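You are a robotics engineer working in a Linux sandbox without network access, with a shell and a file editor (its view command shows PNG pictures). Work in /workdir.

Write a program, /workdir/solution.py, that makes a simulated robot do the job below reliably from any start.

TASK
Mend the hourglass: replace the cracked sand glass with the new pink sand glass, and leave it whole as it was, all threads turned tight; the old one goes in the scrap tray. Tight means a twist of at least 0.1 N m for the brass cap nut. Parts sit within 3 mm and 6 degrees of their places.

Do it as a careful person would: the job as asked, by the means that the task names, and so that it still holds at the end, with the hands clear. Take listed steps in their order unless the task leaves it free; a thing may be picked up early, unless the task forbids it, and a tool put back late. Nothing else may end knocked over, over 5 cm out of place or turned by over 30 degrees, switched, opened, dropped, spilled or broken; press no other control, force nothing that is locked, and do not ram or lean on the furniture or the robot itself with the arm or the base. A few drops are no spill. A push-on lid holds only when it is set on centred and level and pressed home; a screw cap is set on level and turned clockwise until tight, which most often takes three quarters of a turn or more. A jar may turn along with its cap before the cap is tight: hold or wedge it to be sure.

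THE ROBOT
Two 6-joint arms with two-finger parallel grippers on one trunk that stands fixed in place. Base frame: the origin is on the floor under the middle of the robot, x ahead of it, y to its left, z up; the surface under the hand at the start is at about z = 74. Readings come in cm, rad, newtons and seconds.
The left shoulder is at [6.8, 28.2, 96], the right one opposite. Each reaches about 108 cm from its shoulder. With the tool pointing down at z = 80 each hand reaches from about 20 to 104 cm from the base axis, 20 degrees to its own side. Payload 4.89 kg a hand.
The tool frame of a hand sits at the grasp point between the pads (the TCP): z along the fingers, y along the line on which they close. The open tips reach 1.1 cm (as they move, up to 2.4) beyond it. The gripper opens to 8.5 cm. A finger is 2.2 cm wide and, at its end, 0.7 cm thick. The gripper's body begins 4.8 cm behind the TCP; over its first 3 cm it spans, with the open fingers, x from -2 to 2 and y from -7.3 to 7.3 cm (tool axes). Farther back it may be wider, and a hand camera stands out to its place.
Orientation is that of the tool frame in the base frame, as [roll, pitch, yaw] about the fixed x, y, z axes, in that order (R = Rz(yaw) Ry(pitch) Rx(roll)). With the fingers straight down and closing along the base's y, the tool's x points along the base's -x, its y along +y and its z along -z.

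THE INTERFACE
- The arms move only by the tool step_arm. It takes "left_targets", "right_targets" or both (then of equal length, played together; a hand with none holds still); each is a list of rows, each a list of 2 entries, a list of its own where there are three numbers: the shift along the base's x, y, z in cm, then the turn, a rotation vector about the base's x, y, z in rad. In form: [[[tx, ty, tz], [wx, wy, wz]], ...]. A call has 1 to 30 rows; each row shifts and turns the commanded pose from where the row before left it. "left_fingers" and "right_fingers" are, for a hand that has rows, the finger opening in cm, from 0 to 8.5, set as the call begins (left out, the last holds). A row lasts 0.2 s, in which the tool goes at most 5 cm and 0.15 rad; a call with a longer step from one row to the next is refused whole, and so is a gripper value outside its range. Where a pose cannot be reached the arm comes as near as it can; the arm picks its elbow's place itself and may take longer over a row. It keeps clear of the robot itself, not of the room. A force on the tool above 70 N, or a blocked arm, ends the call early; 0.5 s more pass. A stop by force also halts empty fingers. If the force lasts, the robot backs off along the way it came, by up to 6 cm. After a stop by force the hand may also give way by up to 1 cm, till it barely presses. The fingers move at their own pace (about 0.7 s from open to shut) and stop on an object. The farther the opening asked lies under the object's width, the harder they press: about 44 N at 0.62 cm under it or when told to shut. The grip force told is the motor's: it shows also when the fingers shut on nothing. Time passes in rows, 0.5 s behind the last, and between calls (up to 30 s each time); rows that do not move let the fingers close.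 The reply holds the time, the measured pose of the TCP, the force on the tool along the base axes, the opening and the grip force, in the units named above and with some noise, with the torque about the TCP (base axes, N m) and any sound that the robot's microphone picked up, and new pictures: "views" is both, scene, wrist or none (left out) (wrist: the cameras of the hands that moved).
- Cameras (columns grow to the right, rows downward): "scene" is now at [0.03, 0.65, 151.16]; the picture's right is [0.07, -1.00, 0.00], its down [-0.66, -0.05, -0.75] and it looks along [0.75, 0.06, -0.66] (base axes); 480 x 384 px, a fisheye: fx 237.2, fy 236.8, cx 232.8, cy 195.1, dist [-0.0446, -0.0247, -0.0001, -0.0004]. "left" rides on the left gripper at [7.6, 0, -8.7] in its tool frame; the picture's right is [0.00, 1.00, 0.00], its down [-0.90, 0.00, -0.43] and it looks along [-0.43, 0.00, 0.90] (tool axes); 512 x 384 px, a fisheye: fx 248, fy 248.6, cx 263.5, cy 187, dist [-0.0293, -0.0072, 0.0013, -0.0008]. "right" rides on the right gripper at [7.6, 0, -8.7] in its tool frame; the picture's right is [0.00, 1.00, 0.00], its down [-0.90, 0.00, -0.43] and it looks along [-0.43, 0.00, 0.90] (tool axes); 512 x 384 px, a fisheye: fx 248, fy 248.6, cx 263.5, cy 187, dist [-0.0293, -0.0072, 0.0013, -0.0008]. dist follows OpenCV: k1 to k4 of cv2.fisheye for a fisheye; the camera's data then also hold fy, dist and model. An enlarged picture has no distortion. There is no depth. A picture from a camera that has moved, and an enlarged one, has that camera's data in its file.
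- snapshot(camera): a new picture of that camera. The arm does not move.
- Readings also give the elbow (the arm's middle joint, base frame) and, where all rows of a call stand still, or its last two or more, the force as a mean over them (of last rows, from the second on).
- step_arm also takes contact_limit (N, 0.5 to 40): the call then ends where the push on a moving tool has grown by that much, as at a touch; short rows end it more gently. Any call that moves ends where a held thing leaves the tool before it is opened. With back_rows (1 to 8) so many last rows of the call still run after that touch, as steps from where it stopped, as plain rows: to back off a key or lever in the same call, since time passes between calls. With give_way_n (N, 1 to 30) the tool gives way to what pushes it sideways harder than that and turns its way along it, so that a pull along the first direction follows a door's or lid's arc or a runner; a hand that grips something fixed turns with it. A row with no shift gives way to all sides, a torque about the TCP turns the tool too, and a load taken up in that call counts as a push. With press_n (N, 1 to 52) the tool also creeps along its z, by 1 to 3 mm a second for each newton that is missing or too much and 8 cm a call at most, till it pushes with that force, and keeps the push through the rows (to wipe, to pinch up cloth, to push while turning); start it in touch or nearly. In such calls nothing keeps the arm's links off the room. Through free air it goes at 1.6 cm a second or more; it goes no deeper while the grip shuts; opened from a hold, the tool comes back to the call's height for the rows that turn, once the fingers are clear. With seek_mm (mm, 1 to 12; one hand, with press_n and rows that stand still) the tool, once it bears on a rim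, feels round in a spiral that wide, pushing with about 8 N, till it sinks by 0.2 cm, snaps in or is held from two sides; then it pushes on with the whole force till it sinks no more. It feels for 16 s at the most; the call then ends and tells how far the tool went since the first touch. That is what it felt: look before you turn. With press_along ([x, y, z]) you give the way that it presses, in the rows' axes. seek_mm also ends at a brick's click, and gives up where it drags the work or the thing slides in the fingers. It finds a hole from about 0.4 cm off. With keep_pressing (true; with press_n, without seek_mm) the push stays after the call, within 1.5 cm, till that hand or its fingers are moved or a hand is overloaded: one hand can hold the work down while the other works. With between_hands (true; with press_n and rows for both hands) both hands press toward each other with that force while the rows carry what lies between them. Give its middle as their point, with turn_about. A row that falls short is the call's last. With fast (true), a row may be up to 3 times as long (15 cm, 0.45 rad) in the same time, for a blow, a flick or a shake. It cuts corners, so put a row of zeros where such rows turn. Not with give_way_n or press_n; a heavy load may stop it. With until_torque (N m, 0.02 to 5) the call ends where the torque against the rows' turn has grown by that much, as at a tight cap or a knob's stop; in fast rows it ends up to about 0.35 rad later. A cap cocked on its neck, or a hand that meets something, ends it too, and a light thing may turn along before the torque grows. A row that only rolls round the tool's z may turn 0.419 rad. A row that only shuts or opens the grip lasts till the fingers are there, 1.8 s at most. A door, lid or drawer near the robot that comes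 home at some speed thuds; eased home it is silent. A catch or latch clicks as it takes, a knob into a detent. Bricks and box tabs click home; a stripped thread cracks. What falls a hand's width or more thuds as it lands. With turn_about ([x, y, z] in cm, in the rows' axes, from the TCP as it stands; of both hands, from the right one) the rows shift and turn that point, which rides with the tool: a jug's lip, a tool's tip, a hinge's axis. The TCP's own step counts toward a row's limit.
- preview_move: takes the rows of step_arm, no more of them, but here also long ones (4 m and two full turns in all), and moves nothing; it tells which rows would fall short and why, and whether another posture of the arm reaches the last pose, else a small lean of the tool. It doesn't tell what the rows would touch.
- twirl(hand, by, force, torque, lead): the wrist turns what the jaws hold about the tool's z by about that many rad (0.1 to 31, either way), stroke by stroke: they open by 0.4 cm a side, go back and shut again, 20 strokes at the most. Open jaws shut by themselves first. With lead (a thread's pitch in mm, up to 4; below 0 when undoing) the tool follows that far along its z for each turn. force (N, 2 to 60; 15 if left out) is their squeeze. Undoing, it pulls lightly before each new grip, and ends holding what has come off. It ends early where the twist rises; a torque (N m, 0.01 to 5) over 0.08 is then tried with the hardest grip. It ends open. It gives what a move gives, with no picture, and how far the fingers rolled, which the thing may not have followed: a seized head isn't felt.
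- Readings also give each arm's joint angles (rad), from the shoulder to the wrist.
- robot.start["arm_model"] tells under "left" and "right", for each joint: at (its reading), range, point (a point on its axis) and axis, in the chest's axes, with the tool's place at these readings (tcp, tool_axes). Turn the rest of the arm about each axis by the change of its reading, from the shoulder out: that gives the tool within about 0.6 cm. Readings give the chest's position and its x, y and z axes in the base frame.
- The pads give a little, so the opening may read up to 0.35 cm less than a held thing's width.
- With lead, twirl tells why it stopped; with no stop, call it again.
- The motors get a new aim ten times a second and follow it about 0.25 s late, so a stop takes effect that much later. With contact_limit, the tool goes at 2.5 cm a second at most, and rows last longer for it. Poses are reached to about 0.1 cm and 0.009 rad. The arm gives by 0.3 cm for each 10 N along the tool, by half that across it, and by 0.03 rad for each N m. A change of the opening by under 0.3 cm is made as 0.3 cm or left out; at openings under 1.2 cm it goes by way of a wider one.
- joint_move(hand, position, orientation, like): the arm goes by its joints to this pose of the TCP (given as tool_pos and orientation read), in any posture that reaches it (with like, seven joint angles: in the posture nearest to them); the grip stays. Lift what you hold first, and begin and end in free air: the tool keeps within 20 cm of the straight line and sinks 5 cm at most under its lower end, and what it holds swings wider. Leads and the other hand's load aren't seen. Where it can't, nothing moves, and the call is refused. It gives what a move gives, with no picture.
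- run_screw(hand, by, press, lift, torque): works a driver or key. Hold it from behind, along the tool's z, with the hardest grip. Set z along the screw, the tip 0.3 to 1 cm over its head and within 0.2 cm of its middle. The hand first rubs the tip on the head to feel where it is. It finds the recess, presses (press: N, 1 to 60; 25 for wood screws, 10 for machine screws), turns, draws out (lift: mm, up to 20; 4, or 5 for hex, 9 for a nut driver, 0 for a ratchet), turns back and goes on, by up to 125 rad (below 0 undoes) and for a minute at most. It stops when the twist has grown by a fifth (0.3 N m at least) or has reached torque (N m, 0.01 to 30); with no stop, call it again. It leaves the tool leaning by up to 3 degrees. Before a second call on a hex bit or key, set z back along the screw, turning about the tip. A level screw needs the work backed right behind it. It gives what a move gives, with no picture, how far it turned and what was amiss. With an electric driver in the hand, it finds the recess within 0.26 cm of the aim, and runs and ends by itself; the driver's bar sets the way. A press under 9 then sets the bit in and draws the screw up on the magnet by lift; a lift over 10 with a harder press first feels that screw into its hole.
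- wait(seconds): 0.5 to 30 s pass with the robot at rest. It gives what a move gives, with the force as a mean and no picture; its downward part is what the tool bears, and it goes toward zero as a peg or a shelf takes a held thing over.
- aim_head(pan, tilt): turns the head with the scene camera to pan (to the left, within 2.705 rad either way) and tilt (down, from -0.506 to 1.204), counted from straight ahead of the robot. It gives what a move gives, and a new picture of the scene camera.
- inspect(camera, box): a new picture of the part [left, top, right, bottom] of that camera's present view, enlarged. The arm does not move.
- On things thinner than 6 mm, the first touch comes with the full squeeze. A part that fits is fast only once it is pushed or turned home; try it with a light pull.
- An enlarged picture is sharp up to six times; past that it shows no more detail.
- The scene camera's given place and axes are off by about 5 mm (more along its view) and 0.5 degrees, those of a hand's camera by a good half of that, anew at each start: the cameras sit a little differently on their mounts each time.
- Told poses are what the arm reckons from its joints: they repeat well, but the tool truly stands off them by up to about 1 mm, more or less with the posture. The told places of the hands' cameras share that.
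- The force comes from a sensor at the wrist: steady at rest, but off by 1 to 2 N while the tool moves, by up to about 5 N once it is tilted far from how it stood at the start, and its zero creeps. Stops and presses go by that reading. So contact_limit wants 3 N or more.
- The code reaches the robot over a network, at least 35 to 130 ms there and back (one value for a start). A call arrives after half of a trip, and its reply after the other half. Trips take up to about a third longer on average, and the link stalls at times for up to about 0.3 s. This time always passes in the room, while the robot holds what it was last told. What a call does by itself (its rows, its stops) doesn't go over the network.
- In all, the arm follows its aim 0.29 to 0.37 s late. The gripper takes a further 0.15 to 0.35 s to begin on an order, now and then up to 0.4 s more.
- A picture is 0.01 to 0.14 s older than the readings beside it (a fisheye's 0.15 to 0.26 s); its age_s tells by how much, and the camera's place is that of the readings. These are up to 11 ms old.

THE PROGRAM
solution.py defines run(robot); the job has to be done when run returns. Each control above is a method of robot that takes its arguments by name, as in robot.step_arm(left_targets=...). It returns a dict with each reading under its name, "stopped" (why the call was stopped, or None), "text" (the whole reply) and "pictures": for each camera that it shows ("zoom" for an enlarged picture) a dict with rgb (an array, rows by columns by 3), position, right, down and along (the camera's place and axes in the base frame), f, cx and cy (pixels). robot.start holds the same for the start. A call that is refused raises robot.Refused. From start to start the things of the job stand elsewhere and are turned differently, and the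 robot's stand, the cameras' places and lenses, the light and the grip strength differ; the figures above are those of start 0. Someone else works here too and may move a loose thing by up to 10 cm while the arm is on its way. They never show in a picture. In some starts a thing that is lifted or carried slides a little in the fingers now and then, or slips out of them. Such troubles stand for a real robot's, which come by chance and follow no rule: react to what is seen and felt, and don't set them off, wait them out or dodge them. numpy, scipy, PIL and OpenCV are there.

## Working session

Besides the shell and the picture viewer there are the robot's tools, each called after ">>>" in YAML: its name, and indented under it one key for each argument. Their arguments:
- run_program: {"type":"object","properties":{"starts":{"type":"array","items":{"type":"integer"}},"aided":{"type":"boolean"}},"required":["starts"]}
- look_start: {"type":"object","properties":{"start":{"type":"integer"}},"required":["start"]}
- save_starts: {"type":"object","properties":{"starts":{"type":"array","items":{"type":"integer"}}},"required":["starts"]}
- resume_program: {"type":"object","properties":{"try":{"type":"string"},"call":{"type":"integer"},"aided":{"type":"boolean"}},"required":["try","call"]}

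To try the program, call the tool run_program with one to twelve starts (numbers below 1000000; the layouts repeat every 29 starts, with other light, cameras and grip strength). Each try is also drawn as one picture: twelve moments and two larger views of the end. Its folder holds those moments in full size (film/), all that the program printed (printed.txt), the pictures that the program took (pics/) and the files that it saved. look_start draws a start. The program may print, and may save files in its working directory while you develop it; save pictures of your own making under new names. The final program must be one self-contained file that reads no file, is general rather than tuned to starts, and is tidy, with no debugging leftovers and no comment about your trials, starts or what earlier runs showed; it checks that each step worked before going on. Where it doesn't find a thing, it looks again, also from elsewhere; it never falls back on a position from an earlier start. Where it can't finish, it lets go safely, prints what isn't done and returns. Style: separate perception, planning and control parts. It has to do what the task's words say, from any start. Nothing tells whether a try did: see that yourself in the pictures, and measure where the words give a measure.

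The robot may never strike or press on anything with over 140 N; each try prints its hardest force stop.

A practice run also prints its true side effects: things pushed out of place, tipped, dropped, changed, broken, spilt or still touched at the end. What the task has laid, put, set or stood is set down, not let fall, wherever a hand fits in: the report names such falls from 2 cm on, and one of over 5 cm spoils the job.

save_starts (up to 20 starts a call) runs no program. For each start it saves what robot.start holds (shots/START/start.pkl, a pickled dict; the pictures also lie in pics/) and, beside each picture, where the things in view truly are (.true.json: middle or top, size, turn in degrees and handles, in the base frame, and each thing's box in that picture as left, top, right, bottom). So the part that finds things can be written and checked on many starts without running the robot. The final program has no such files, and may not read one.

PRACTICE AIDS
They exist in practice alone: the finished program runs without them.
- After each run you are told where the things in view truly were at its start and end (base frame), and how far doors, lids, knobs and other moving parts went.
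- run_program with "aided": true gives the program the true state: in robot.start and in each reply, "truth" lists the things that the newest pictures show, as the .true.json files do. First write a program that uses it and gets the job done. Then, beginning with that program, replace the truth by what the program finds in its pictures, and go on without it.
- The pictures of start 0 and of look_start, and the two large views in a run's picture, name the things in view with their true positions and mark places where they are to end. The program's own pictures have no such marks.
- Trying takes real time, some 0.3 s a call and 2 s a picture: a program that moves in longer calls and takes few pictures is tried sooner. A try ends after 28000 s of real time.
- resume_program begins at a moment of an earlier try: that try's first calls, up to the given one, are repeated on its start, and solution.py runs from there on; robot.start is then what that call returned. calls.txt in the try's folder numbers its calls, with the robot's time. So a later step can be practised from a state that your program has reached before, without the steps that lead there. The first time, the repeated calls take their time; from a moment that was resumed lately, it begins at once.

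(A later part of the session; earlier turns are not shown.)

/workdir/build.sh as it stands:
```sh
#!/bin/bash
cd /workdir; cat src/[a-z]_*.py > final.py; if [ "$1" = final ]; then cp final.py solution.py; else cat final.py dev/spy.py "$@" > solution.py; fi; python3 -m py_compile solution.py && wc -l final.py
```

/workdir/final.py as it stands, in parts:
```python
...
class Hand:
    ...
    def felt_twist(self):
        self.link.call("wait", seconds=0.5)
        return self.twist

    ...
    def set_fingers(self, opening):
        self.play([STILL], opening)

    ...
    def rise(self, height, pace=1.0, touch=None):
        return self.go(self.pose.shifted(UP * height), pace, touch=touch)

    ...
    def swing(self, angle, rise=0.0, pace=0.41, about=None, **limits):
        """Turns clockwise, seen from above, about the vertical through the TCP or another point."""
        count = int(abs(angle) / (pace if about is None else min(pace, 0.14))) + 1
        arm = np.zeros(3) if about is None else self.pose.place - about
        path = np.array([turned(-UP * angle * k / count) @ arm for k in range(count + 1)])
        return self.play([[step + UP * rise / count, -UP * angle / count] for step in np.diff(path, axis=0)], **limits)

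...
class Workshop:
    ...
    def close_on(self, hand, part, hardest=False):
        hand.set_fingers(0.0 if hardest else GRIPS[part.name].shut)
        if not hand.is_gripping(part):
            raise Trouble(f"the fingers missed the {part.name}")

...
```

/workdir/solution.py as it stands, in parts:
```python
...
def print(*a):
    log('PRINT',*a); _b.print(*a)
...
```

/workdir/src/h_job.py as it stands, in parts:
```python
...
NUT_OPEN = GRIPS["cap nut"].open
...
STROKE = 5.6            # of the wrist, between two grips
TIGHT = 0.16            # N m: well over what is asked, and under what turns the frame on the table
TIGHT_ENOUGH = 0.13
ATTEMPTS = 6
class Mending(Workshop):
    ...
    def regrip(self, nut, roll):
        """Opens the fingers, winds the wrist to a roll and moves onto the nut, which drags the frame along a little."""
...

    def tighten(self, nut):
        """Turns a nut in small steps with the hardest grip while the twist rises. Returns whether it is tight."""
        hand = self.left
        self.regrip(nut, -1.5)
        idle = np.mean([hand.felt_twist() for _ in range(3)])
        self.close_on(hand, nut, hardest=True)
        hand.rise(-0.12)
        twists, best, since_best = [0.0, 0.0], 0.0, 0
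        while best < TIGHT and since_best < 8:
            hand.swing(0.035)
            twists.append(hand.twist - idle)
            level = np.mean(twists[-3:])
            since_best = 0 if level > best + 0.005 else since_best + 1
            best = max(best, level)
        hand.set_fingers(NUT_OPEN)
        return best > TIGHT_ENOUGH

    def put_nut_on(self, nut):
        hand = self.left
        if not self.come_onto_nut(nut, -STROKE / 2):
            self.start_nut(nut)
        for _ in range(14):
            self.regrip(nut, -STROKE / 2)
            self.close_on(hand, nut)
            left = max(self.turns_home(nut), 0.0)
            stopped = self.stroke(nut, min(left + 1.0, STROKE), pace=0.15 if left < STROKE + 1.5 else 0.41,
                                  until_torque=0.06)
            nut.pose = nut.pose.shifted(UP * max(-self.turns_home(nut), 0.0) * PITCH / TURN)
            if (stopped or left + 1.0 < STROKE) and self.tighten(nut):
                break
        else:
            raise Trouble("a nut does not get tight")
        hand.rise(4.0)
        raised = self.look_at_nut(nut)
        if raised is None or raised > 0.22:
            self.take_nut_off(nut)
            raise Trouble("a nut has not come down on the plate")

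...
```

```bash
cd /workdir && n=$(grep -n "STEP screw nut 2" runs/018_start1/log.txt | head -1 | cut -d: -f1); sed -n "$((n-62)),+62p" runs/018_start1/log.txt | grep -v "ZOOM" | sed 's/  */ /g; s/| pink[^|]*//; s/| cracked.*//' | cut -c1-200
```

```text
[542] put_nut_on.close_on.set_fingers l t=931.1 p=[70.83, 8.96, 92.96] tilt=[-1. -1.] q6=2.801 F=[1.9, 2.6, -0.4] Mz=-0.02 w=2.08 g=10.5 
[543] put_nut_on.stroke.swing l t=935.5 p=[70.84, 8.99, 92.87] tilt=[ 2. -3.] q6=-2.801 F=[-0.1, 1.3, 0.2] Mz=0.01 w=2.08 g=10.4 
[544] put_nut_on.regrip.set_fingers l t=936.9 p=[70.83, 8.9, 92.86] tilt=[ 2. -3.] q6=-2.801 F=[0.4, 0.6, 0.1] Mz=-0.01 w=3.25 g=0.0 
[545] put_nut_on.regrip.wind l t=940.5 p=[70.83, 8.92, 92.85] tilt=[-1. -1.] q6=2.803 F=[-0.2, 0.3, 0.0] Mz=-0.01 w=3.25 g=0.0 
 T frame [66.7, 7.0, 82.5] -65.0 0 | plate [66.6, 6.9, 90.0] -65.0 0 | nut [71.0, 9.0, 91.2] -83.0 0 | nut [63.7, 29.5, 75.0] -160.0 0 | nut [70.7, 29.0, 75.0] -137.0 0 
 FIT nut [70.8 8.97 90.19] yaw 0.0 tilt 0.0 d=[ 0.02 0.03 -0.02] s=0.55 err= w=3.25 nut:0.55
[548] put_nut_on.close_on.set_fingers l t=943.4 p=[70.91, 8.96, 92.86] tilt=[-1. -1.] q6=2.801 F=[2.0, 1.6, -0.3] Mz=-0.02 w=2.08 g=9.5 
[549] put_nut_on.stroke.swing l t=947.5 p=[70.88, 8.93, 92.82] tilt=[ 0. -0.] q6=1.103 F=[1.4, 1.3, -0.6] Mz=-0.05 w=2.08 g=9.5 STOP stopped in row 13 (left hand): the torque grew by the amount asked;
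[550] tighten.regrip.set_fingers l t=948.8 p=[70.88, 8.93, 92.83] tilt=[ 0. -0.] q6=1.108 F=[-0.2, 1.3, -0.6] Mz=-0.01 w=3.2 g=0.0 
[551] tighten.regrip.wind l t=949.8 p=[70.88, 8.92, 92.82] tilt=[ 1. -0.] q6=1.499 F=[0.0, 0.7, -0.6] Mz=0.01 w=3.2 g=0.1 
 T frame [66.7, 7.0, 82.5] -65.0 0 | plate [66.6, 6.9, 90.0] -65.0 0 | nut [71.0, 9.0, 91.2] -174.0 0 | nut [63.7, 29.5, 75.0] -160.0 0 | nut [70.7, 29.0, 75.0] -137.0 0 
 FIT nut [70.82 8.97 90.17] yaw 0.0 tilt 0.0 d=[ 0.02 0.01 -0.01] s=0.35 err= w=3.25 nut:0.35
[554] regrip.settle.go l t=952.1 p=[70.77, 9.02, 92.93] tilt=[ 1. -0.] q6=1.497 F=[0.3, 0.6, -0.6] Mz=-0.01 w=3.2 g=0.0 
[555] regrip.settle.go l t=953.1 p=[70.88, 8.9, 92.92] tilt=[ 1. -0.] q6=1.499 F=[0.0, 0.5, -0.6] Mz=0.0 w=3.2 g=0.1 
[556] regrip.settle.go l t=954.1 p=[70.78, 9.04, 92.92] tilt=[ 1. -0.] q6=1.497 F=[0.0, 0.5, -0.4] Mz=-0.02 w=3.2 g=0.1 
[560] tighten.close_on.set_fingers l t=958.9 p=[70.87, 9.02, 92.98] tilt=[ 1. -1.] q6=1.499 F=[2.3, -0.2, -1.1] Mz=0.04 w=2.08 g=33.1 
[561] tighten.rise.go l t=959.8 p=[70.87, 9.04, 92.97] tilt=[ 1. -1.] q6=1.499 F=[2.5, -0.1, 0.5] Mz=0.02 w=2.08 g=33.5 
[562] put_nut_on.tighten.swing l t=960.8 p=[70.87, 9.01, 92.97] tilt=[0. 2.] q6=1.466 F=[2.7, 1.8, 1.4] Mz=0.02 w=2.08 g=33.1 
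[563] put_nut_on.tighten.swing l t=961.8 p=[70.87, 9.03, 92.97] tilt=[ 1. -1.] q6=1.431 F=[2.3, -0.2, 0.1] Mz=0.04 w=2.08 g=33.3 
[564] put_nut_on.tighten.swing l t=962.8 p=[70.87, 9.04, 92.97] tilt=[2. 1.] q6=1.396 F=[2.5, -0.4, 0.5] Mz=0.05 w=2.08 g=32.3 
[565] put_nut_on.tighten.swing l t=963.8 p=[70.86, 9.04, 92.96] tilt=[2. 1.] q6=1.365 F=[2.8, -0.6, 0.7] Mz=0.04 w=2.08 g=33.0 
[566] put_nut_on.tighten.swing l t=964.7 p=[70.89, 9.03, 92.95] tilt=[2. 1.] q6=1.33 F=[2.5, -0.1, 0.8] Mz=0.07 w=2.08 g=32.4 
[567] put_nut_on.tighten.swing l t=965.7 p=[70.89, 9.02, 92.95] tilt=[2. 1.] q6=1.297 F=[2.6, -0.5, 0.9] Mz=0.05 w=2.08 g=33.3 
[568] put_nut_on.tighten.swing l t=966.7 p=[70.88, 9.02, 92.95] tilt=[2. 1.] q6=1.262 F=[2.2, -0.9, 1.1] Mz=0.09 w=2.08 g=32.7 
[569] put_nut_on.tighten.swing l t=967.7 p=[70.88, 9.01, 92.95] tilt=[2. 1.] q6=1.225 F=[2.7, -0.8, 1.9] Mz=0.13 w=2.08 g=32.9 
[570] put_nut_on.tighten.swing l t=968.8 p=[70.87, 8.99, 92.95] tilt=[2. 1.] q6=1.19 F=[2.8, -0.2, 1.6] Mz=0.14 w=2.08 g=33.3 
[571] put_nut_on.tighten.swing l t=969.8 p=[70.83, 8.94, 92.97] tilt=[ 2. -0.] q6=1.159 F=[2.4, -1.0, 1.8] Mz=0.11 w=2.08 g=32.7 
[572] put_nut_on.tighten.swing l t=971.0 p=[70.78, 8.9, 92.96] tilt=[-0. -3.] q6=1.121 F=[0.2, -2.9, 1.3] Mz=0.16 w=2.08 g=32.5 
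[573] put_nut_on.tighten.swing l t=972.2 p=[70.74, 8.9, 92.97] tilt=[ 1. -4.] q6=1.086 F=[-0.1, -3.2, 2.3] Mz=0.14 w=2.08 g=33.2 
[574] put_nut_on.tighten.swing l t=973.3 p=[70.7, 8.86, 92.94] tilt=[-2. -4.] q6=1.051 F=[-1.4, -1.9, 1.8] Mz=0.1 w=2.08 g=32.9 
[575] put_nut_on.tighten.swing l t=974.3 p=[70.72, 8.91, 92.96] tilt=[-4. -6.] q6=1.011 F=[-2.3, -2.1, 2.2] Mz=0.07 w=2.08 g=32.9 
[576] put_nut_on.tighten.swing l t=975.2 p=[70.75, 8.86, 92.95] tilt=[-5. 0.] q6=0.979 F=[-2.0, -2.3, 1.4] Mz=0.07 w=2.08 g=31.9 
[577] put_nut_on.tighten.swing l t=976.2 p=[70.69, 8.87, 92.96] tilt=[-5. -2.] q6=0.946 F=[-1.3, -1.4, 1.4] Mz=0.06 w=2.08 g=33.4 
[578] put_nut_on.tighten.swing l t=977.3 p=[70.71, 8.89, 92.96] tilt=[-5. -2.] q6=0.908 F=[-2.2, -1.4, 2.4] Mz=0.08 w=2.08 g=32.7 
[579] put_nut_on.tighten.swing l t=978.3 p=[70.72, 8.91, 92.96] tilt=[-7. -3.] q6=0.871 F=[-2.8, -1.3, 1.7] Mz=0.06 w=2.08 g=32.2 
[580] put_nut_on.tighten.swing l t=979.3 p=[70.72, 8.93, 92.96] tilt=[-3. 0.] q6=0.838 F=[-2.4, -1.8, 1.9] Mz=0.05 w=2.08 g=32.9 
[581] put_nut_on.tighten.set_fingers l t=980.7 p=[70.75, 9.05, 92.87] tilt=[-4. -1.] q6=0.834 F=[0.0, 0.2, -0.5] Mz=-0.02 w=3.25 g=0.1 
[582] put_nut_on.rise.go l t=982.5 p=[70.72, 9.04, 96.88] tilt=[-4. -1.] q6=0.834 F=[-0.6, 0.3, -0.2] Mz=-0.02 w=3.25 g=0.1 
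[584] travel.cross.go l t=984.2 p=[70.81, 8.94, 96.88] tilt=[ 3. -4.] q6=0.283 F=[-0.4, 0.9, -0.5] Mz=-0.01 w=3.25 g=0.1 
 T frame [65.6, 7.9, 82.5] -81.0 0 | plate [65.5, 7.9, 90.0] -81.0 0 | nut [70.2, 8.7, 91.2] 149.0 0 | nut [63.7, 29.5, 75.0] -160.0 0 | nut [70.7, 29.0, 75.0] -137.0 0 
 FIT base [66.56 6.89 73.98] yaw 21.3 tilt 0.0 d=[ 0.03 -0.16 -0. ] s=0.09 err= w=3.25 knob:0.03 nut0:0.24 plate:0.04 stud1:0.01 stud2:0.04
 FIT base [65.31 7.87 73.99] yaw 9.3 tilt 0.0 d=[0.02 0.02 0.01] s=0.48 err= w=3.25 knob:0.38 nut0:0.39 plate:0.85 stud1:0.23 stud2:0.25
 FIT base [65.39 7.9 73.95] yaw 8.8 tilt 0.0 d=[-0.25 0.06 -0.03] s=0.43 err= w=3.25 knob:0.14 nut0:0.59 plate:0.46 stud1:0.44 stud2:0.43
 FIT base [70.22 8.62 73.98] yaw 54.4 tilt 0.0 d=[ 0.06 -0.03 -0. ] s=0.17 err= w=3.25 base:0.01 knob:0.58 nut0:0.01 plate:0.01 post1:0.02 stud1:0.10 stud2:0.02
 FIT base [65.48 7.83 74.68] yaw 9.4 tilt 0.0 d=[-0.03 0.11 -0. ] s=0.21 err= w=3.25 knob:0.07 nut0:0.25 plate:0.16 stud1:0.61 stud2:0.07
 FIT base [69.81 8.63 74.68] yaw -35.3 tilt 0.0 d=[-0.1 -0.03 -0. ] s=0.13 err= w=3.25 base:0.03 knob:0.47 nut0:0.02 plate:0.02 stud1:0.01 stud2:0.04
 FIT base [65.08 8.21 74.67] yaw 5.2 tilt 0.0 d=[-0.19 0.07 -0.01] s=0.19 err= w=3.25 knob:0.12 nut0:0.30 plate:0.20 stud1:0.04 stud2:0.15
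 FIT base [65.25 7.9 74. ] yaw 9.3 tilt 0.3 d=[-0.03 0.06 0.02] s=0.49 err= w=3.25 knob:0.36 nut0:0.42 plate:0.83 stud1:0.23 stud2:0.25
 FIT base [65.29 7.91 74. ] yaw 9.4 tilt 0.2 d=[-0.35 0.07 0.02] s=0.49 err= w=3.25 knob:0.37 nut0:0.41 plate:0.84 stud1:0.24 stud2:0.24
 FIT base [70.1 8.67 73.97] yaw 54.4 tilt 0.5 d=[-0.07 0.02 -0.01] s=0.18 err= w=3.25 base:0.01 knob:0.60 nut0:0.02 plate:0.01 post1:0.03 stud1:0.10 stud2:0.02
 FIT base [65.02 7.72 74.02] yaw 8.6 tilt 1.4 d=[-0.49 -0.01 -0.66] s=0.49 err= w=3.25 knob:0.16 nut0:0.55 plate:0.74 stud1:0.39 stud2:0.32
 FIT base [69.82 8.63 74.45] yaw -35.3 tilt 0.4 d=[-0.09 -0.03 -0.23] s=0.16 err= w=3.25 base:0.03 knob:0.55 plate:0.01 stud1:0.00 stud2:0.05
 FIT base [65.26 7.94 74.01] yaw 9.4 tilt 0.3 d=[ 0. -0.21 -0.67] s=0.49 err= w=3.25 knob:0.36 nut0:0.43 plate:0.83 stud1:0.24 stud2:0.24
 T frame [65.6, 7.9, 82.5] -81.0 0 | plate [65.5, 7.9, 90.0] -81.0 0 | nut [70.2, 8.7, 91.2] 149.0 0 | nut [63.7, 29.5, 75.0] -160.0 0 | nut [70.7, 29.0, 75.0] -137.0 0 
 FIT nut [69.96 8.64 90.29] yaw 9.3 tilt 0.2 d=[0.02 0. 0.11] s=0.41 err= w=3.25 nut:0.41
 FIT nut [69.95 8.64 90.31] yaw 9.3 tilt 0.1 d=[ 0. 0. -0.17] s=0.40 err= w=3.25 nut:0.40
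 FIT nut [69.95 8.63 90.33] yaw 9.3 tilt 0.2 d=[ 0. -0. -0.45] s=0.42 err= w=3.25 nut:0.42
 NUTHEIGHT 0.14665961072654454
== STEP screw nut 2 tight 984.2
```

```bash
cd /workdir && cat dev/x1.py | head -40; sed -n '545,562p' runs/018_start1/calls.txt | cut -c1-150
```

```text
import numpy as np
def run(robot):
    S=[[0,0,0],[0,0,0]]
    def fing(w):
        r=robot.step_arm(left_targets=[S],left_fingers=w); r=robot.wait(seconds=0.5); print('fingers',w,r['left_moment'][2],r['left_grip_force'],r['left_joint angles'][6])
    def turn(a,n,stop=9):
        out=[]
        for i in range(n):
            r=robot.step_arm(left_targets=[[[0,0,0],[0,0,-a]],S,S,S]); out.append(f"{r['left_joint angles'][6]:.3f}:{r['left_moment'][2]:.2f}")
            if 'sound' in r['text'] or 'heard' in r['text']: out.append(r['text'][-150:])
            if r['left_moment'][2]>stop: break
        print('turn',a,' '.join(out))
    fing(3.2); fing(0); turn(0.02,10,0.17); fing(3.2); fing(0); turn(-0.02,28); turn(0.02,40,0.17); fing(3.2); fing(0); turn(0.02,14); fing(3.2); fing(0); turn(-0.02,20); fing(3.2)
545 940.5 s step_arm
546 941.6 s wait
547 941.8 s inspect
548 943.4 s step_arm
549 947.5 s step_arm
550 948.8 s step_arm
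551 949.8 s step_arm
552 951.0 s wait
553 951.1 s inspect
554 952.1 s step_arm
555 953.1 s step_arm
556 954.1 s step_arm
557 955.2 s wait
558 956.4 s wait
559 957.5 s wait
560 958.9 s step_arm
561 959.8 s step_arm
562 960.8 s step_arm
```

```bash
cd /workdir && cat > dev/x2.py <<'E'
import numpy as np
def run(robot):
    S=[[0,0,0],[0,0,0]]
    def tr():
        r=robot.snapshot(camera='left'); print('   truth',[(t['name'].split()[-1],t.get('centre'),t.get('yaw')) for t in r['truth'] if 'frame' in t['name'] or ('nut' in t['name'] and t['centre'][2]>85)])
    def fing(w):
        r=robot.step_arm(left_targets=[S],left_fingers=w); r=robot.wait(seconds=0.5); print('fingers',w,r['left_moment'][2],r['left_grip_force'],r['left_contact_force'],r['left_tool_pos'])
    def dz(z):
        r=robot.step_arm(left_targets=[[[0,0,z/3],[0,0,0]]]*3+[S,S]); print('dz',z,r['left_contact_force'],r['left_moment'],r['left_tool_pos'])
    def turn(a,n,stop=9):
        out=[]
        for i in range(n):
            r=robot.step_arm(left_targets=[[[0,0,0],[0,0,-a]],S,S]); out.append(f"{r['left_moment'][2]:.2f}")
            if 'sound' in r['text'] or 'heard' in r['text']: out.append(r['text'][-150:])
            if r['left_moment'][2]>stop: break
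        print('turn',a,' '.join(out),r['left_joint angles'][6],r['left_contact_force'],r['left_tool_pos'])
    fing(0); turn(0.05,6); tr(); dz(-0.3); dz(-0.3); turn(0.05,6); tr(); turn(0.1,8,0.05); tr(); turn(0.04,22,0.24); tr(); turn(0.04,6,0.33); tr(); dz(0.6); fing(3.2); tr(); fing(0); dz(-0.6); turn(-0.03,24); tr(); dz(0.6); fing(3.2)
E
cp dev/x2.py solution.py
```

```text
(no output)
```

>>> resume_program:
  try: "runs/018_start1"
  call: 547
  aided: true

```text
start 1: the program ran to its end; ended at 1064 s after 92 calls; force stops 0; side effects: none; picture: runs/019_start1/film.png
truly, at the start (base frame, cm): hourglass frame middle [86.6, 10.3, 83.2], turned -89.0 degrees; pink sand glass middle [92.3, 23.4, 81.2], turned -89.0 degrees; hourglass end plate middle [86.6, 10.3, 90.7], turned -89.0 degrees; brass cap nut middle [91.3, 10.4, 91.9], turned -89.0 degrees; brass cap nut middle [84.2, 14.3, 91.9], turned -89.0 degrees; brass cap nut middle [84.3, 6.2, 91.9], turned -89.0 degrees; cracked sand glass middle [86.6, 10.3, 83.0], turned -89.0 degrees; scrap tray top [90.0, -9.6, 75.1], turned -89.0 degrees
truly, at the end (base frame, cm): hourglass frame middle [67.1, 7.3, 82.5], turned -65.0 degrees; pink sand glass middle [67.0, 7.3, 82.3], turned -111.0 degrees; hourglass end plate middle [67.0, 7.2, 90.0], turned -65.0 degrees; brass cap nut middle [71.3, 9.3, 91.2], turned -158.0 degrees; brass cap nut middle [63.7, 29.5, 75.0], turned -160.0 degrees; brass cap nut middle [70.7, 29.0, 75.0], turned -137.0 degrees; cracked sand glass middle [88.5, -10.3, 81.6], turned -128.0 degrees; scrap tray top [90.0, -9.6, 75.1], turned -89.0 degrees; blue work board middle [89.6, 10.4, 74.3], turned -89.0 degrees; scrap tray middle [90.0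, -9.6, 76.2], turned -89.0 degrees
fingers 0 -0.02 33.0 [2.3, 1.9, 0.2] [70.89, 8.95, 92.85]
turn 0.05 -0.01 -0.02 -0.01 0.01 0.00 0.00 2.498 [1.8, 1.2, -0.6] [70.9, 8.96, 92.84]
   truth [('frame', [66.7, 7.0, 82.5], -65.0), ('nut', [71.0, 8.9, 91.2], -100.0)]
dz -0.3 [3.2, 3.7, 4.7] [-0.18, 0.04, -0.02] [70.89, 8.96, 92.84]
dz -0.3 [1.1, 4.4, 10.5] [-0.14, 0.0, 0.0] [70.89, 8.95, 92.83]
turn 0.05 0.00 0.02 -0.01 0.02 0.00 -0.02 2.201 [0.9, 1.6, 10.8] [70.89, 8.95, 92.82]
   truth [('frame', [66.7, 7.0, 82.5], -66.0), ('nut', [71.0, 8.9, 91.2], -117.0)]
turn 0.1 0.00 0.01 0.00 -0.01 -0.01 0.00 0.00 0.01 1.403 [0.3, 0.8, 11.0] [70.91, 8.93, 92.81]
   truth [('frame', [66.7, 7.0, 82.5], -66.0), ('nut', [71.0, 8.9, 91.2], -163.0)]
turn 0.04 0.02 -0.01 0.01 0.00 0.02 0.03 0.03 0.02 0.03 0.03 0.05 0.08 0.10 0.13 0.11 0.09 0.08 0.05 0.10 0.07 0.06 0.07 0.525 [-1.5, 1.8, 7.7] [70.86, 8.86, 92.64]
   truth [('frame', [66.7, 7.0, 82.5], -66.0), ('nut', [71.0, 8.9, 91.2], 164.0)]
turn 0.04 0.07 0.07 0.09 0.13 0.13 0.22 0.29 [-1.8, -0.9, 5.5] [70.81, 8.87, 92.57]
   truth [('frame', [66.7, 7.0, 82.5], -66.0), ('nut', [71.0, 8.9, 91.2], 163.0)]
dz 0.6 [-0.6, 0.4, -2.7] [0.01, -0.15, -0.03] [70.82, 8.96, 92.81]
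fingers 3.2 0.0 0.0 [-0.3, 0.4, -0.4] [70.83, 8.94, 92.83]
   truth [('frame', [67.0, 7.2, 82.5], -67.0), ('nut', [71.4, 9.1, 91.2], 162.0)]
fingers 0 -0.03 32.8 [0.9, 2.7, -0.3] [70.86, 8.98, 92.82]
dz -0.6 [1.7, 4.7, 9.6] [-0.05, -0.18, 0.0] [70.87, 8.98, 92.81]
turn -0.03 -0.08 -0.08 -0.09 -0.08 -0.08 -0.05 -0.05 -0.04 -0.04 -0.05 -0.07 -0.05 -0.05 -0.04 -0.03 -0.04 -0.04 -0.03 -0.05 -0.06 -0.04 -0.05 -0.05 -0.05 1.002 [1.7, -0.9, 10.4] [70.98, 8.73, 92.77]
   truth [('frame', [67.1, 7.2, 82.5], -66.0), ('nut', [71.4, 9.1, 91.2], -159.0)]
dz 0.6 [1.5, 0.8, 0.1] [-0.13, -0.26, 0.0] [70.88, 8.91, 92.8]
fingers 3.2 -0.01 0.1 [-0.1, 0.8, -0.2] [70.81, 8.91, 92.82]
```

```bash
cd /workdir && for r in runs/01[0-6]_*; do if grep -q "^turn" $r/printed.txt 2>/dev/null; then echo == $r; cut -c1-700 $r/printed.txt | head -20; fi; done
```

```text
== runs/015_start1
fingers 3.2 -0.01 0.1 -2.801
fingers 0 -0.01 32.9 -2.801
turn 0.02 -2.817:0.03 -2.834:0.01 -2.859:0.02 -2.876:0.02 -2.896:0.05 -2.916:0.05 -2.936:0.07 -2.958:0.06 -2.974:0.08 -2.998:0.09
fingers 3.2 -0.01 0.0 -2.998
fingers 0 -0.01 32.7 -2.998
turn -0.02 -2.983:-0.06 -2.964:-0.05 -2.939:-0.07 -2.922:-0.05 -2.901:-0.05 -2.883:-0.04 -2.857:-0.02 -2.840:-0.02 -2.824:-0.02 -2.798:-0.04 -2.780:-0.04 -2.759:-0.04 -2.744:-0.04 -2.719:-0.03 -2.697:-0.02 -2.681:-0.03 -2.656:-0.04 -2.639:-0.03 -2.618:-0.01 -2.601:-0.02 -2.578:-0.02 -2.560:-0.02 -2.536:-0.02 -2.520:-0.03 -2.496:-0.02 -2.478:-0.01 -2.461:-0.03 -2.436:-0.03
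turn 0.02 -2.454:0.00 -2.475:0.01 -2.492:0.00 -2.517:0.00 -2.532:0.01 -2.557:0.01 -2.574:0.01 -2.597:0.00 -2.615:0.01 -2.632:0.01 -2.658:0.03 -2.674:0.03 -2.698:0.02 -2.714:0.01 -2.737:0.03 -2.752:0.02 -2.775:0.01 -2.796:0.03 -2.813:0.03 -2.840:0.02 -2.855:0.03 -2.876:0.04 -2.897:0.02 -2.916:0.05 -2.937:0.03 -2.957:0.05 -2.974:0.06 -3.000:0.08 -3.014:0.09 -3.037:0.10 -3.053:0.15 -3.065:-0.08 -3.063:-0.07 -3.061:-0.06 -3.061:-0.05 -3.060:-0.06 -3.058:-0.07 -3.061:-0.06 -3.061:-0.07 -3.061:-0.11
fingers 3.2 -0.02 0.1 -3.063
fingers 0 -0.05 33.1 -3.065
turn 0.02 -3.065:-0.04 -3.061:-0.07 -3.061:-0.07 -3.060:-0.08 -3.060:-0.07 -3.065:-0.07 -3.065:-0.06 -3.061:-0.07 -3.061:-0.07 -3.065:-0.06 -3.065:-0.07 -3.063:-0.09 -3.063:-0.07 -3.060:-0.08
fingers 3.2 -0.02 0.1 -3.061
fingers 0 -0.03 33.2 -3.063
turn -0.02 -3.061:0.00 -3.042:-0.08 -3.021:-0.08 -3.005:-0.06 -2.978:-0.05 -2.962:-0.04 -2.944:-0.01 -2.916:-0.03 -2.901:-0.02 -2.880:-0.03 -2.862:-0.05 -2.840:-0.04 -2.822:-0.04 -2.801:-0.03 -2.780:-0.02 -2.763:-0.03 -2.740:-0.05 -2.724:-0.03 -2.698:-0.03 -2.681:-0.02
fingers 3.2 0.0 0.1 -2.681
== runs/016_start1
fingers 3.2 0.0 0.1 1.283
fingers 0 0.02 32.6 1.285
turn 0.02 1.271:0.12 1.248:0.12 1.232:0.11 1.210:0.12 1.190:0.14 1.166:0.07 1.152:0.05 1.126:0.10 1.110:-0.02 1.089:0.05
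fingers 3.2 -0.01 0.2 1.089
fingers 0 -0.02 33.0 1.089
turn -0.02 1.105:-0.09 1.121:-0.09 1.145:-0.06 1.162:-0.05 1.183:-0.08 1.199:-0.07 1.225:-0.05 1.243:-0.05 1.262:-0.08 1.281:-0.11 1.302:-0.11 1.321:-0.09 1.342:-0.07 1.363:-0.05 1.384:-0.05 1.405:-0.05 1.421:-0.04 1.445:-0.01 1.463:-0.03 1.485:0.02 1.503:-0.03 1.527:0.06 1.546:0.00 1.564:-0.04 1.585:-0.06 1.600:-0.07 1.627:-0.07 1.644:-0.06
turn 0.02 1.628:0.08 1.611:0.11 1.592:0.08 1.569:0.09 1.553:0.14 1.527:0.11 1.513:0.18
fingers 3.2 -0.01 0.0 1.504
fingers 0 0.05 32.9 1.504
turn 0.02 1.492:0.12 1.468:0.14 1.450:0.18 1.431:0.18 1.410:0.16 1.393:0.18 1.370:0.16 1.346:0.09 1.332:0.10 1.307:0.09 1.290:0.04 1.272:0.04 1.246:0.05 1.230:-0.01
fingers 3.2 -0.01 0.1 1.23
fingers 0 0.0 32.6 1.23
turn -0.02 1.244:-0.09 1.262:-0.07 1.286:-0.11 1.302:-0.06 1.323:-0.07 1.344:-0.07 1.365:-0.07 1.386:-0.07 1.400:-0.08 1.424:-0.06 1.443:-0.07 1.464:-0.06 1.487:-0.09 1.504:-0.02 1.527:-0.07 1.545:-0.06 1.562:-0.10 1.588:-0.02 1.609:-0.05 1.623:-0.02
fingers 3.2 -0.03 0.1 1.625
```

```bash
cd /workdir && cat > dev/x3.py <<'E'
import numpy as np
def run(robot):
    S=[[0,0,0],[0,0,0]]
    def tr():
        r=robot.snapshot(camera='left'); y=[t.get('yaw') for t in r['truth'] if 'frame' in t['name'] or ('nut' in t['name'] and t['centre'][2]>85)]; return f'frame {y[0]} rel {(y[1]-y[0])%360}'
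    def fing(w): return robot.step_arm(left_targets=[S],left_fingers=w)
    def dz(z): return robot.step_arm(left_targets=[[[0,0,z/3],[0,0,0]]]*3)
    def turn(a,n,T):
        q=robot.wait(seconds=0.5)['left_joint angles'][6]
        r=robot.step_arm(left_targets=[[[0,0,0],[0,0,-a]]]*n,until_torque=T)
        return f"T={T} a={a} {'STOP' if r['stopped'] else 'none'} turned {np.degrees(q-r['left_joint angles'][6]):.1f} Mz {r['left_moment'][2]} F {r['left_contact_force']} z {r['left_tool_pos'][2]} "+(r['text'][-150:] if 'heard' in r['text'] or 'sound' in r['text'] else '')
    fing(0); print(turn(0.1,16,0.3),tr())
    for T in (0.06,0.1,0.13,0.16,0.2,0.25,0.3):
        fing(3.2); fing(0); dz(-0.4); s=turn(0.015,22,T); dz(0.4); print(s,tr())
    for T in (0.06,0.1,0.13,0.16,0.2,0.25):
        fing(3.2); fing(0); dz(-0.4); s=turn(-0.015,8,T); dz(0.4); print(s,tr())
    fing(3.2)
E
cp dev/x3.py solution.py; for r in 1 2 6 7; do grep "fetch.take\|take.close_on" runs/018_start$r/log.txt | grep -o "g=.*" | head -3 | tr '\n' ' '; echo; done
```

```text
g=0.1   g=0.0   g=33.1   
g=0.2   g=0.0   g=38.7   
g=0.0   g=0.0   g=22.3   
g=0.0   g=0.1   g=26.6   
```

>>> resume_program:
  try: "runs/018_start1"
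  call: 547
  aided: true

```text
start 1: the program ran to its end; ended at 1080 s after 96 calls; force stops 0; side effects: hourglass nut1 is still touched; picture: runs/020_start1/film.png
truly, at the start (base frame, cm): hourglass frame middle [86.6, 10.3, 83.2], turned -89.0 degrees; pink sand glass middle [92.3, 23.4, 81.2], turned -89.0 degrees; hourglass end plate middle [86.6, 10.3, 90.7], turned -89.0 degrees; brass cap nut middle [91.3, 10.4, 91.9], turned -89.0 degrees; brass cap nut middle [84.2, 14.3, 91.9], turned -89.0 degrees; brass cap nut middle [84.3, 6.2, 91.9], turned -89.0 degrees; cracked sand glass middle [86.6, 10.3, 83.0], turned -89.0 degrees; scrap tray top [90.0, -9.6, 75.1], turned -89.0 degrees
truly, at the end (base frame, cm): hourglass frame middle [68.6, 8.7, 82.5], turned -72.0 degrees; pink sand glass middle [68.6, 8.6, 82.3], turned -122.0 degrees; hourglass end plate middle [68.5, 8.6, 90.0], turned -72.0 degrees; brass cap nut middle [73.1, 10.1, 91.2], turned 157.0 degrees; brass cap nut middle [63.7, 29.5, 75.0], turned -160.0 degrees; brass cap nut middle [70.7, 29.0, 75.0], turned -137.0 degrees; cracked sand glass middle [88.5, -10.3, 81.6], turned -128.0 degrees; scrap tray top [90.0, -9.6, 75.1], turned -89.0 degrees; blue work board middle [89.6, 10.4, 74.3], turned -89.0 degrees; scrap tray middle [90.0, -9.6, 76.2], turned -89.0 degrees
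T=0.3 a=0.1 none turned 91.5 Mz 0.05 F [2.8, 0.6, 0.3] z 92.88  frame -66.0 rel 252.0
T=0.06 a=0.015 STOP turned 2.8 Mz -0.01 F [1.0, -0.1, -0.5] z 92.85  frame -65.0 rel 248.0
T=0.1 a=0.015 STOP turned 11.6 Mz -0.13 F [0.5, 1.0, 0.0] z 92.95  frame -65.0 rel 237.0
T=0.13 a=0.015 STOP turned 0.9 Mz -0.13 F [0.6, 0.5, 0.1] z 93.09  frame -65.0 rel 236.0
T=0.16 a=0.015 STOP turned 1.7 Mz -0.11 F [-0.6, 0.5, 0.2] z 93.24  frame -65.0 rel 235.0
T=0.2 a=0.015 STOP turned 4.0 Mz -0.08 F [0.1, 0.6, 0.1] z 93.39  frame -65.0 rel 231.0
T=0.25 a=0.015 STOP turned 7.4 Mz -0.15 F [-0.7, 1.2, 0.1] z 93.52  frame -66.0 rel 229.0
T=0.3 a=0.015 STOP turned 7.0 Mz -0.03 F [-2.2, -1.3, -0.2] z 93.55  frame -75.0 rel 229.0
T=0.06 a=-0.015 none turned -6.8 Mz -0.01 F [-1.3, -1.0, 0.6] z 93.56  frame -75.0 rel 229.0
T=0.1 a=-0.015 none turned -6.8 Mz -0.02 F [-0.8, 0.0, 0.2] z 93.59  frame -75.0 rel 229.0
T=0.13 a=-0.015 none turned -6.9 Mz 0.0 F [0.1, 0.1, -0.4] z 93.58  frame -75.0 rel 229.0
T=0.16 a=-0.015 none turned -6.8 Mz -0.01 F [-0.2, -0.5, -0.4] z 93.61  frame -74.0 rel 229.0
T=0.2 a=-0.015 none turned -7.0 Mz 0.0 F [-0.4, 0.2, -0.1] z 93.58  frame -74.0 rel 229.0
T=0.25 a=-0.015 none turned -6.5 Mz -0.14 F [-5.1, 4.6, 18.1] z 94.41  frame -72.0 rel 229.0
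```

```bash
cd /workdir && python3 - <<'E'
p='src/h_job.py'; s=open(p).read()
old=s[s.index('    def tighten(self, nut):'):s.index('    def put_nut_on(self')]
new='''    def tighten(self, nut):
        """Turns a nut in small steps while the twist rises. Returns whether it is tight.

        The hand presses down, so that the frame does not turn along on the table.
        """
        hand = self.left
        self.regrip(nut, -1.5)
        hand.rise(PRESS / 2)
        idle = np.mean([hand.felt_twist() for _ in range(3)])
        self.close_on(hand, nut, hardest=True)
        hand.rise(-PRESS)
        twists, best, since_best = [0.0, 0.0], 0.0, 0
        while best < TIGHT and since_best < 8:
            hand.swing(0.035)
            twists.append(hand.twist - idle)
            level = np.mean(twists[-3:])
            since_best = 0 if level > best + 0.005 else since_best + 1
            best = max(best, level)
        hand.set_fingers(NUT_OPEN)
        return best > TIGHT_ENOUGH

'''
s=s.replace(old,new)
s=s.replace('''TIGHT = 0.16            # N m: well over what is asked, and under what turns the frame on the table
''','''PRESS = 0.46            # the arm gives this much under about 8 N
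TIGHT = 0.18            # N m: well over what is asked
''')
open(p,'w').write(s)
E
./build.sh
```

```text
1608 final.py
```

>>> run_program:
  starts: [6,7,8,9,10,11]
  aided: true

```text
start 6: the program ran to its end; ended at 835 s after 461 calls; force stops 0; side effects: none; picture: runs/021_start6/film.png
truly, at the start (base frame, cm): hourglass frame middle [81.2, 9.8, 83.2], turned -89.0 degrees; pink sand glass middle [87.1, 22.8, 81.2], turned -89.0 degrees; hourglass end plate middle [81.2, 9.8, 90.7], turned -89.0 degrees; brass cap nut middle [85.9, 9.8, 91.9], turned -89.0 degrees; brass cap nut middle [78.8, 13.8, 91.9], turned -89.0 degrees; brass cap nut middle [78.9, 5.7, 91.9], turned -89.0 degrees; cracked sand glass middle [81.2, 9.8, 83.0], turned -89.0 degrees; scrap tray top [84.5, -10.2, 75.1], turned -89.0 degrees
truly, at the end (base frame, cm): hourglass frame middle [62.3, 10.5, 82.5], turned -85.0 degrees; pink sand glass middle [87.1, 22.8, 81.2], turned -89.0 degrees; hourglass end plate middle [60.6, 0.4, 80.0], turned -179.0 degrees; brass cap nut middle [53.1, 32.0, 75.0], turned 150.0 degrees; brass cap nut middle [60.1, 32.4, 75.0], turned 154.0 degrees; brass cap nut middle [66.7, 33.4, 75.0], turned -156.0 degrees; cracked sand glass middle [62.3, 10.5, 82.3], turned -85.0 degrees; scrap tray top [84.5, -10.2, 75.1], turned -89.0 degrees
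Trouble in 'take the end plate off': the end plate has left the fingers.
Trouble in 'take the end plate off': the end plate is nowhere to be seen.
Trouble in 'take the end plate off': the end plate is nowhere to be seen.
Trouble in 'take the end plate off': the end plate is nowhere to be seen.
Trouble in 'take the end plate off': the end plate is nowhere to be seen.
Trouble in 'take the end plate off': the end plate is nowhere to be seen.
Not done: take the end plate off, put the cracked glass in the tray, put the pink glass in, put the end plate on, screw nut 1 tight, screw nut 2 tight, screw nut 3 tight, put the hourglass back, clear the hands.

start 7: the program ran to its end; ended at 1288 s after 878 calls; force stops 0; side effects: none; picture: runs/021_start7/film.png
truly, at the start (base frame, cm): hourglass frame middle [81.5, -0.4, 83.2], turned -89.0 degrees; pink sand glass middle [87.2, 12.7, 81.2], turned -89.0 degrees; hourglass end plate middle [81.5, -0.4, 90.7], turned -89.0 degrees; cracked sand glass middle [81.5, -0.4, 83.0], turned -89.0 degrees; scrap tray top [84.9, -20.4, 75.1], turned -89.0 degrees
truly, at the end (base frame, cm): hourglass frame middle [81.5, -0.6, 83.2], turned -89.0 degrees; pink sand glass middle [81.5, -0.6, 83.0], turned -129.0 degrees; hourglass end plate middle [81.5, -0.6, 90.7], turned -90.0 degrees; brass cap nut middle [86.2, -0.5, 91.9], turned 146.0 degrees; brass cap nut middle [79.1, 3.5, 91.9], turned 151.0 degrees; brass cap nut middle [79.2, -4.7, 91.9], turned 154.0 degrees; cracked sand glass middle [83.3, -21.1, 81.6], turned -135.0 degrees; scrap tray top [84.9, -20.4, 75.1], turned -89.0 degrees
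The hourglass is mended.

start 8: the program ran to its end; ended at 1414 s after 883 calls; force stops 0; side effects: none; picture: runs/021_start8/film.png
truly, at the start (base frame, cm): hourglass frame middle [82.0, 13.8, 83.2], turned -88.0 degrees; pink sand glass middle [87.5, 27.0, 81.2], turned -88.0 degrees; hourglass end plate middle [82.0, 13.8, 90.7], turned -88.0 degrees; brass cap nut middle [86.7, 14.0, 91.9], turned -88.0 degrees; brass cap nut middle [79.5, 17.8, 91.9], turned -88.0 degrees; brass cap nut middle [79.8, 9.7, 91.9], turned -88.0 degrees; cracked sand glass middle [82.0, 13.8, 83.0], turned -88.0 degrees; scrap tray top [85.6, -6.1, 75.1], turned -88.0 degrees
truly, at the end (base frame, cm): hourglass frame middle [81.8, 13.8, 83.2], turned -88.0 degrees; pink sand glass middle [81.8, 13.9, 83.0], turned -134.0 degrees; hourglass end plate middle [81.9, 13.9, 90.7], turned -88.0 degrees; brass cap nut middle [86.5, 14.0, 91.9], turned 154.0 degrees; brass cap nut middle [79.3, 17.8, 91.9], turned 168.0 degrees; brass cap nut middle [79.6, 9.7, 91.9], turned 176.0 degrees; cracked sand glass middle [84.3, -6.6, 81.6], turned -126.0 degrees; scrap tray top [85.7, -6.1, 75.1], turned -88.0 degrees
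The hourglass is mended.

start 9: the program ran to its end; ended at 1441 s after 994 calls; force stops 0; side effects: none; picture: runs/021_start9/film.png
truly, at the start (base frame, cm): hourglass frame middle [82.4, 6.7, 83.2], turned -91.0 degrees; pink sand glass middle [88.6, 19.6, 81.2], turned -91.0 degrees; hourglass end plate middle [82.4, 6.7, 90.7], turned -91.0 degrees; brass cap nut middle [87.1, 6.6, 91.9], turned -91.0 degrees; brass cap nut middle [80.1, 10.8, 91.9], turned -91.0 degrees; brass cap nut middle [80.0, 2.7, 91.9], turned -91.0 degrees; cracked sand glass middle [82.4, 6.7, 83.0], turned -91.0 degrees; scrap tray top [85.1, -13.3, 75.1], turned -91.0 degrees
truly, at the end (base frame, cm): hourglass frame middle [82.3, 6.8, 83.2], turned -91.0 degrees; pink sand glass middle [82.3, 6.8, 83.0], turned -136.0 degrees; hourglass end plate middle [82.3, 6.8, 90.7], turned -91.0 degrees; brass cap nut middle [87.0, 6.7, 91.9], turned 141.0 degrees; brass cap nut middle [80.0, 10.9, 91.9], turned 149.0 degrees; brass cap nut middle [80.0, 2.7, 91.9], turned 163.0 degrees; cracked sand glass middle [83.5, -13.8, 81.6], turned -127.0 degrees; scrap tray top [85.1, -13.3, 75.1], turned -91.0 degrees
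Trouble in 'screw nut 1 tight': the fingers missed the cap nut.
The hourglass is mended.

start 10: the program ran to its end; ended at 1306 s after 793 calls; force stops 0; side effects: none; picture: runs/021_start10/film.png
truly, at the start (base frame, cm): hourglass frame middle [86.5, 10.4, 83.2], turned -91.0 degrees; pink sand glass middle [92.8, 23.3, 81.2], turned -91.0 degrees; hourglass end plate middle [86.5, 10.4, 90.7], turned -91.0 degrees; brass cap nut middle [91.2, 10.3, 91.9], turned -91.0 degrees; brass cap nut middle [84.3, 14.6, 91.9], turned -91.0 degrees; cracked sand glass middle [86.5, 10.4, 83.0], turned -91.0 degrees; scrap tray top [89.0, -9.6, 75.1], turned -91.0 degrees
truly, at the end (base frame, cm): hourglass frame middle [69.1, 5.3, 82.5], turned -112.0 degrees; pink sand glass middle [69.1, 5.3, 82.3], turned -161.0 degrees; hourglass end plate middle [69.2, 5.4, 90.0], turned -112.0 degrees; brass cap nut middle [73.4, 3.5, 91.2], turned 130.0 degrees; brass cap nut middle [68.4, 10.0, 91.2], turned 141.0 degrees; brass cap nut middle [65.6, 2.1, 91.9], turned 25.0 degrees; cracked sand glass middle [86.5, -10.0, 81.6], turned -130.0 degrees; scrap tray top [89.0, -9.6, 75.1], turned -91.0 degrees
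Trouble in 'screw nut 3 tight': the nut is not between the fingers.
Trouble in 'screw nut 3 tight': a place is out of the left arm's reach.
Trouble in 'screw nut 3 tight': a place is out of the left arm's reach.
Trouble in 'screw nut 3 tight': a place is out of the left arm's reach.
Trouble in 'screw nut 3 tight': a place is out of the left arm's reach.
Trouble in 'screw nut 3 tight': a place is out of the left arm's reach.
Not done: screw nut 3 tight, put the hourglass back, clear the hands.

start 11: the program ran to its end; ended at 1308 s after 835 calls; force stops 0; side effects: none; picture: runs/021_start11/film.png
truly, at the start (base frame, cm): hourglass frame middle [81.3, -2.9, 83.2], turned -92.0 degrees; pink sand glass middle [87.6, 10.0, 81.2], turned -92.0 degrees; hourglass end plate middle [81.2, -2.9, 90.7], turned -92.0 degrees; brass cap nut middle [86.0, -3.0, 91.9], turned -92.0 degrees; brass cap nut middle [79.0, 1.3, 91.9], turned -92.0 degrees; brass cap nut middle [78.8, -6.9, 91.9], turned -92.0 degrees; cracked sand glass middle [81.3, -2.9, 83.0], turned -92.0 degrees; scrap tray top [83.7, -22.9, 75.1], turned -92.0 degrees
truly, at the end (base frame, cm): hourglass frame middle [81.4, -2.8, 83.2], turned -92.0 degrees; pink sand glass middle [81.3, -2.8, 83.0], turned -132.0 degrees; hourglass end plate middle [81.4, -2.7, 90.7], turned -92.0 degrees; brass cap nut middle [86.1, -2.9, 91.9], turned 159.0 degrees; brass cap nut middle [79.2, 1.4, 91.9], turned 150.0 degrees; brass cap nut middle [78.9, -6.7, 91.9], turned 148.0 degrees; cracked sand glass middle [82.2, -23.5, 81.6], turned -135.0 degrees; scrap tray top [83.7, -22.9, 75.1], turned -92.0 degrees
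The hourglass is mended.
```

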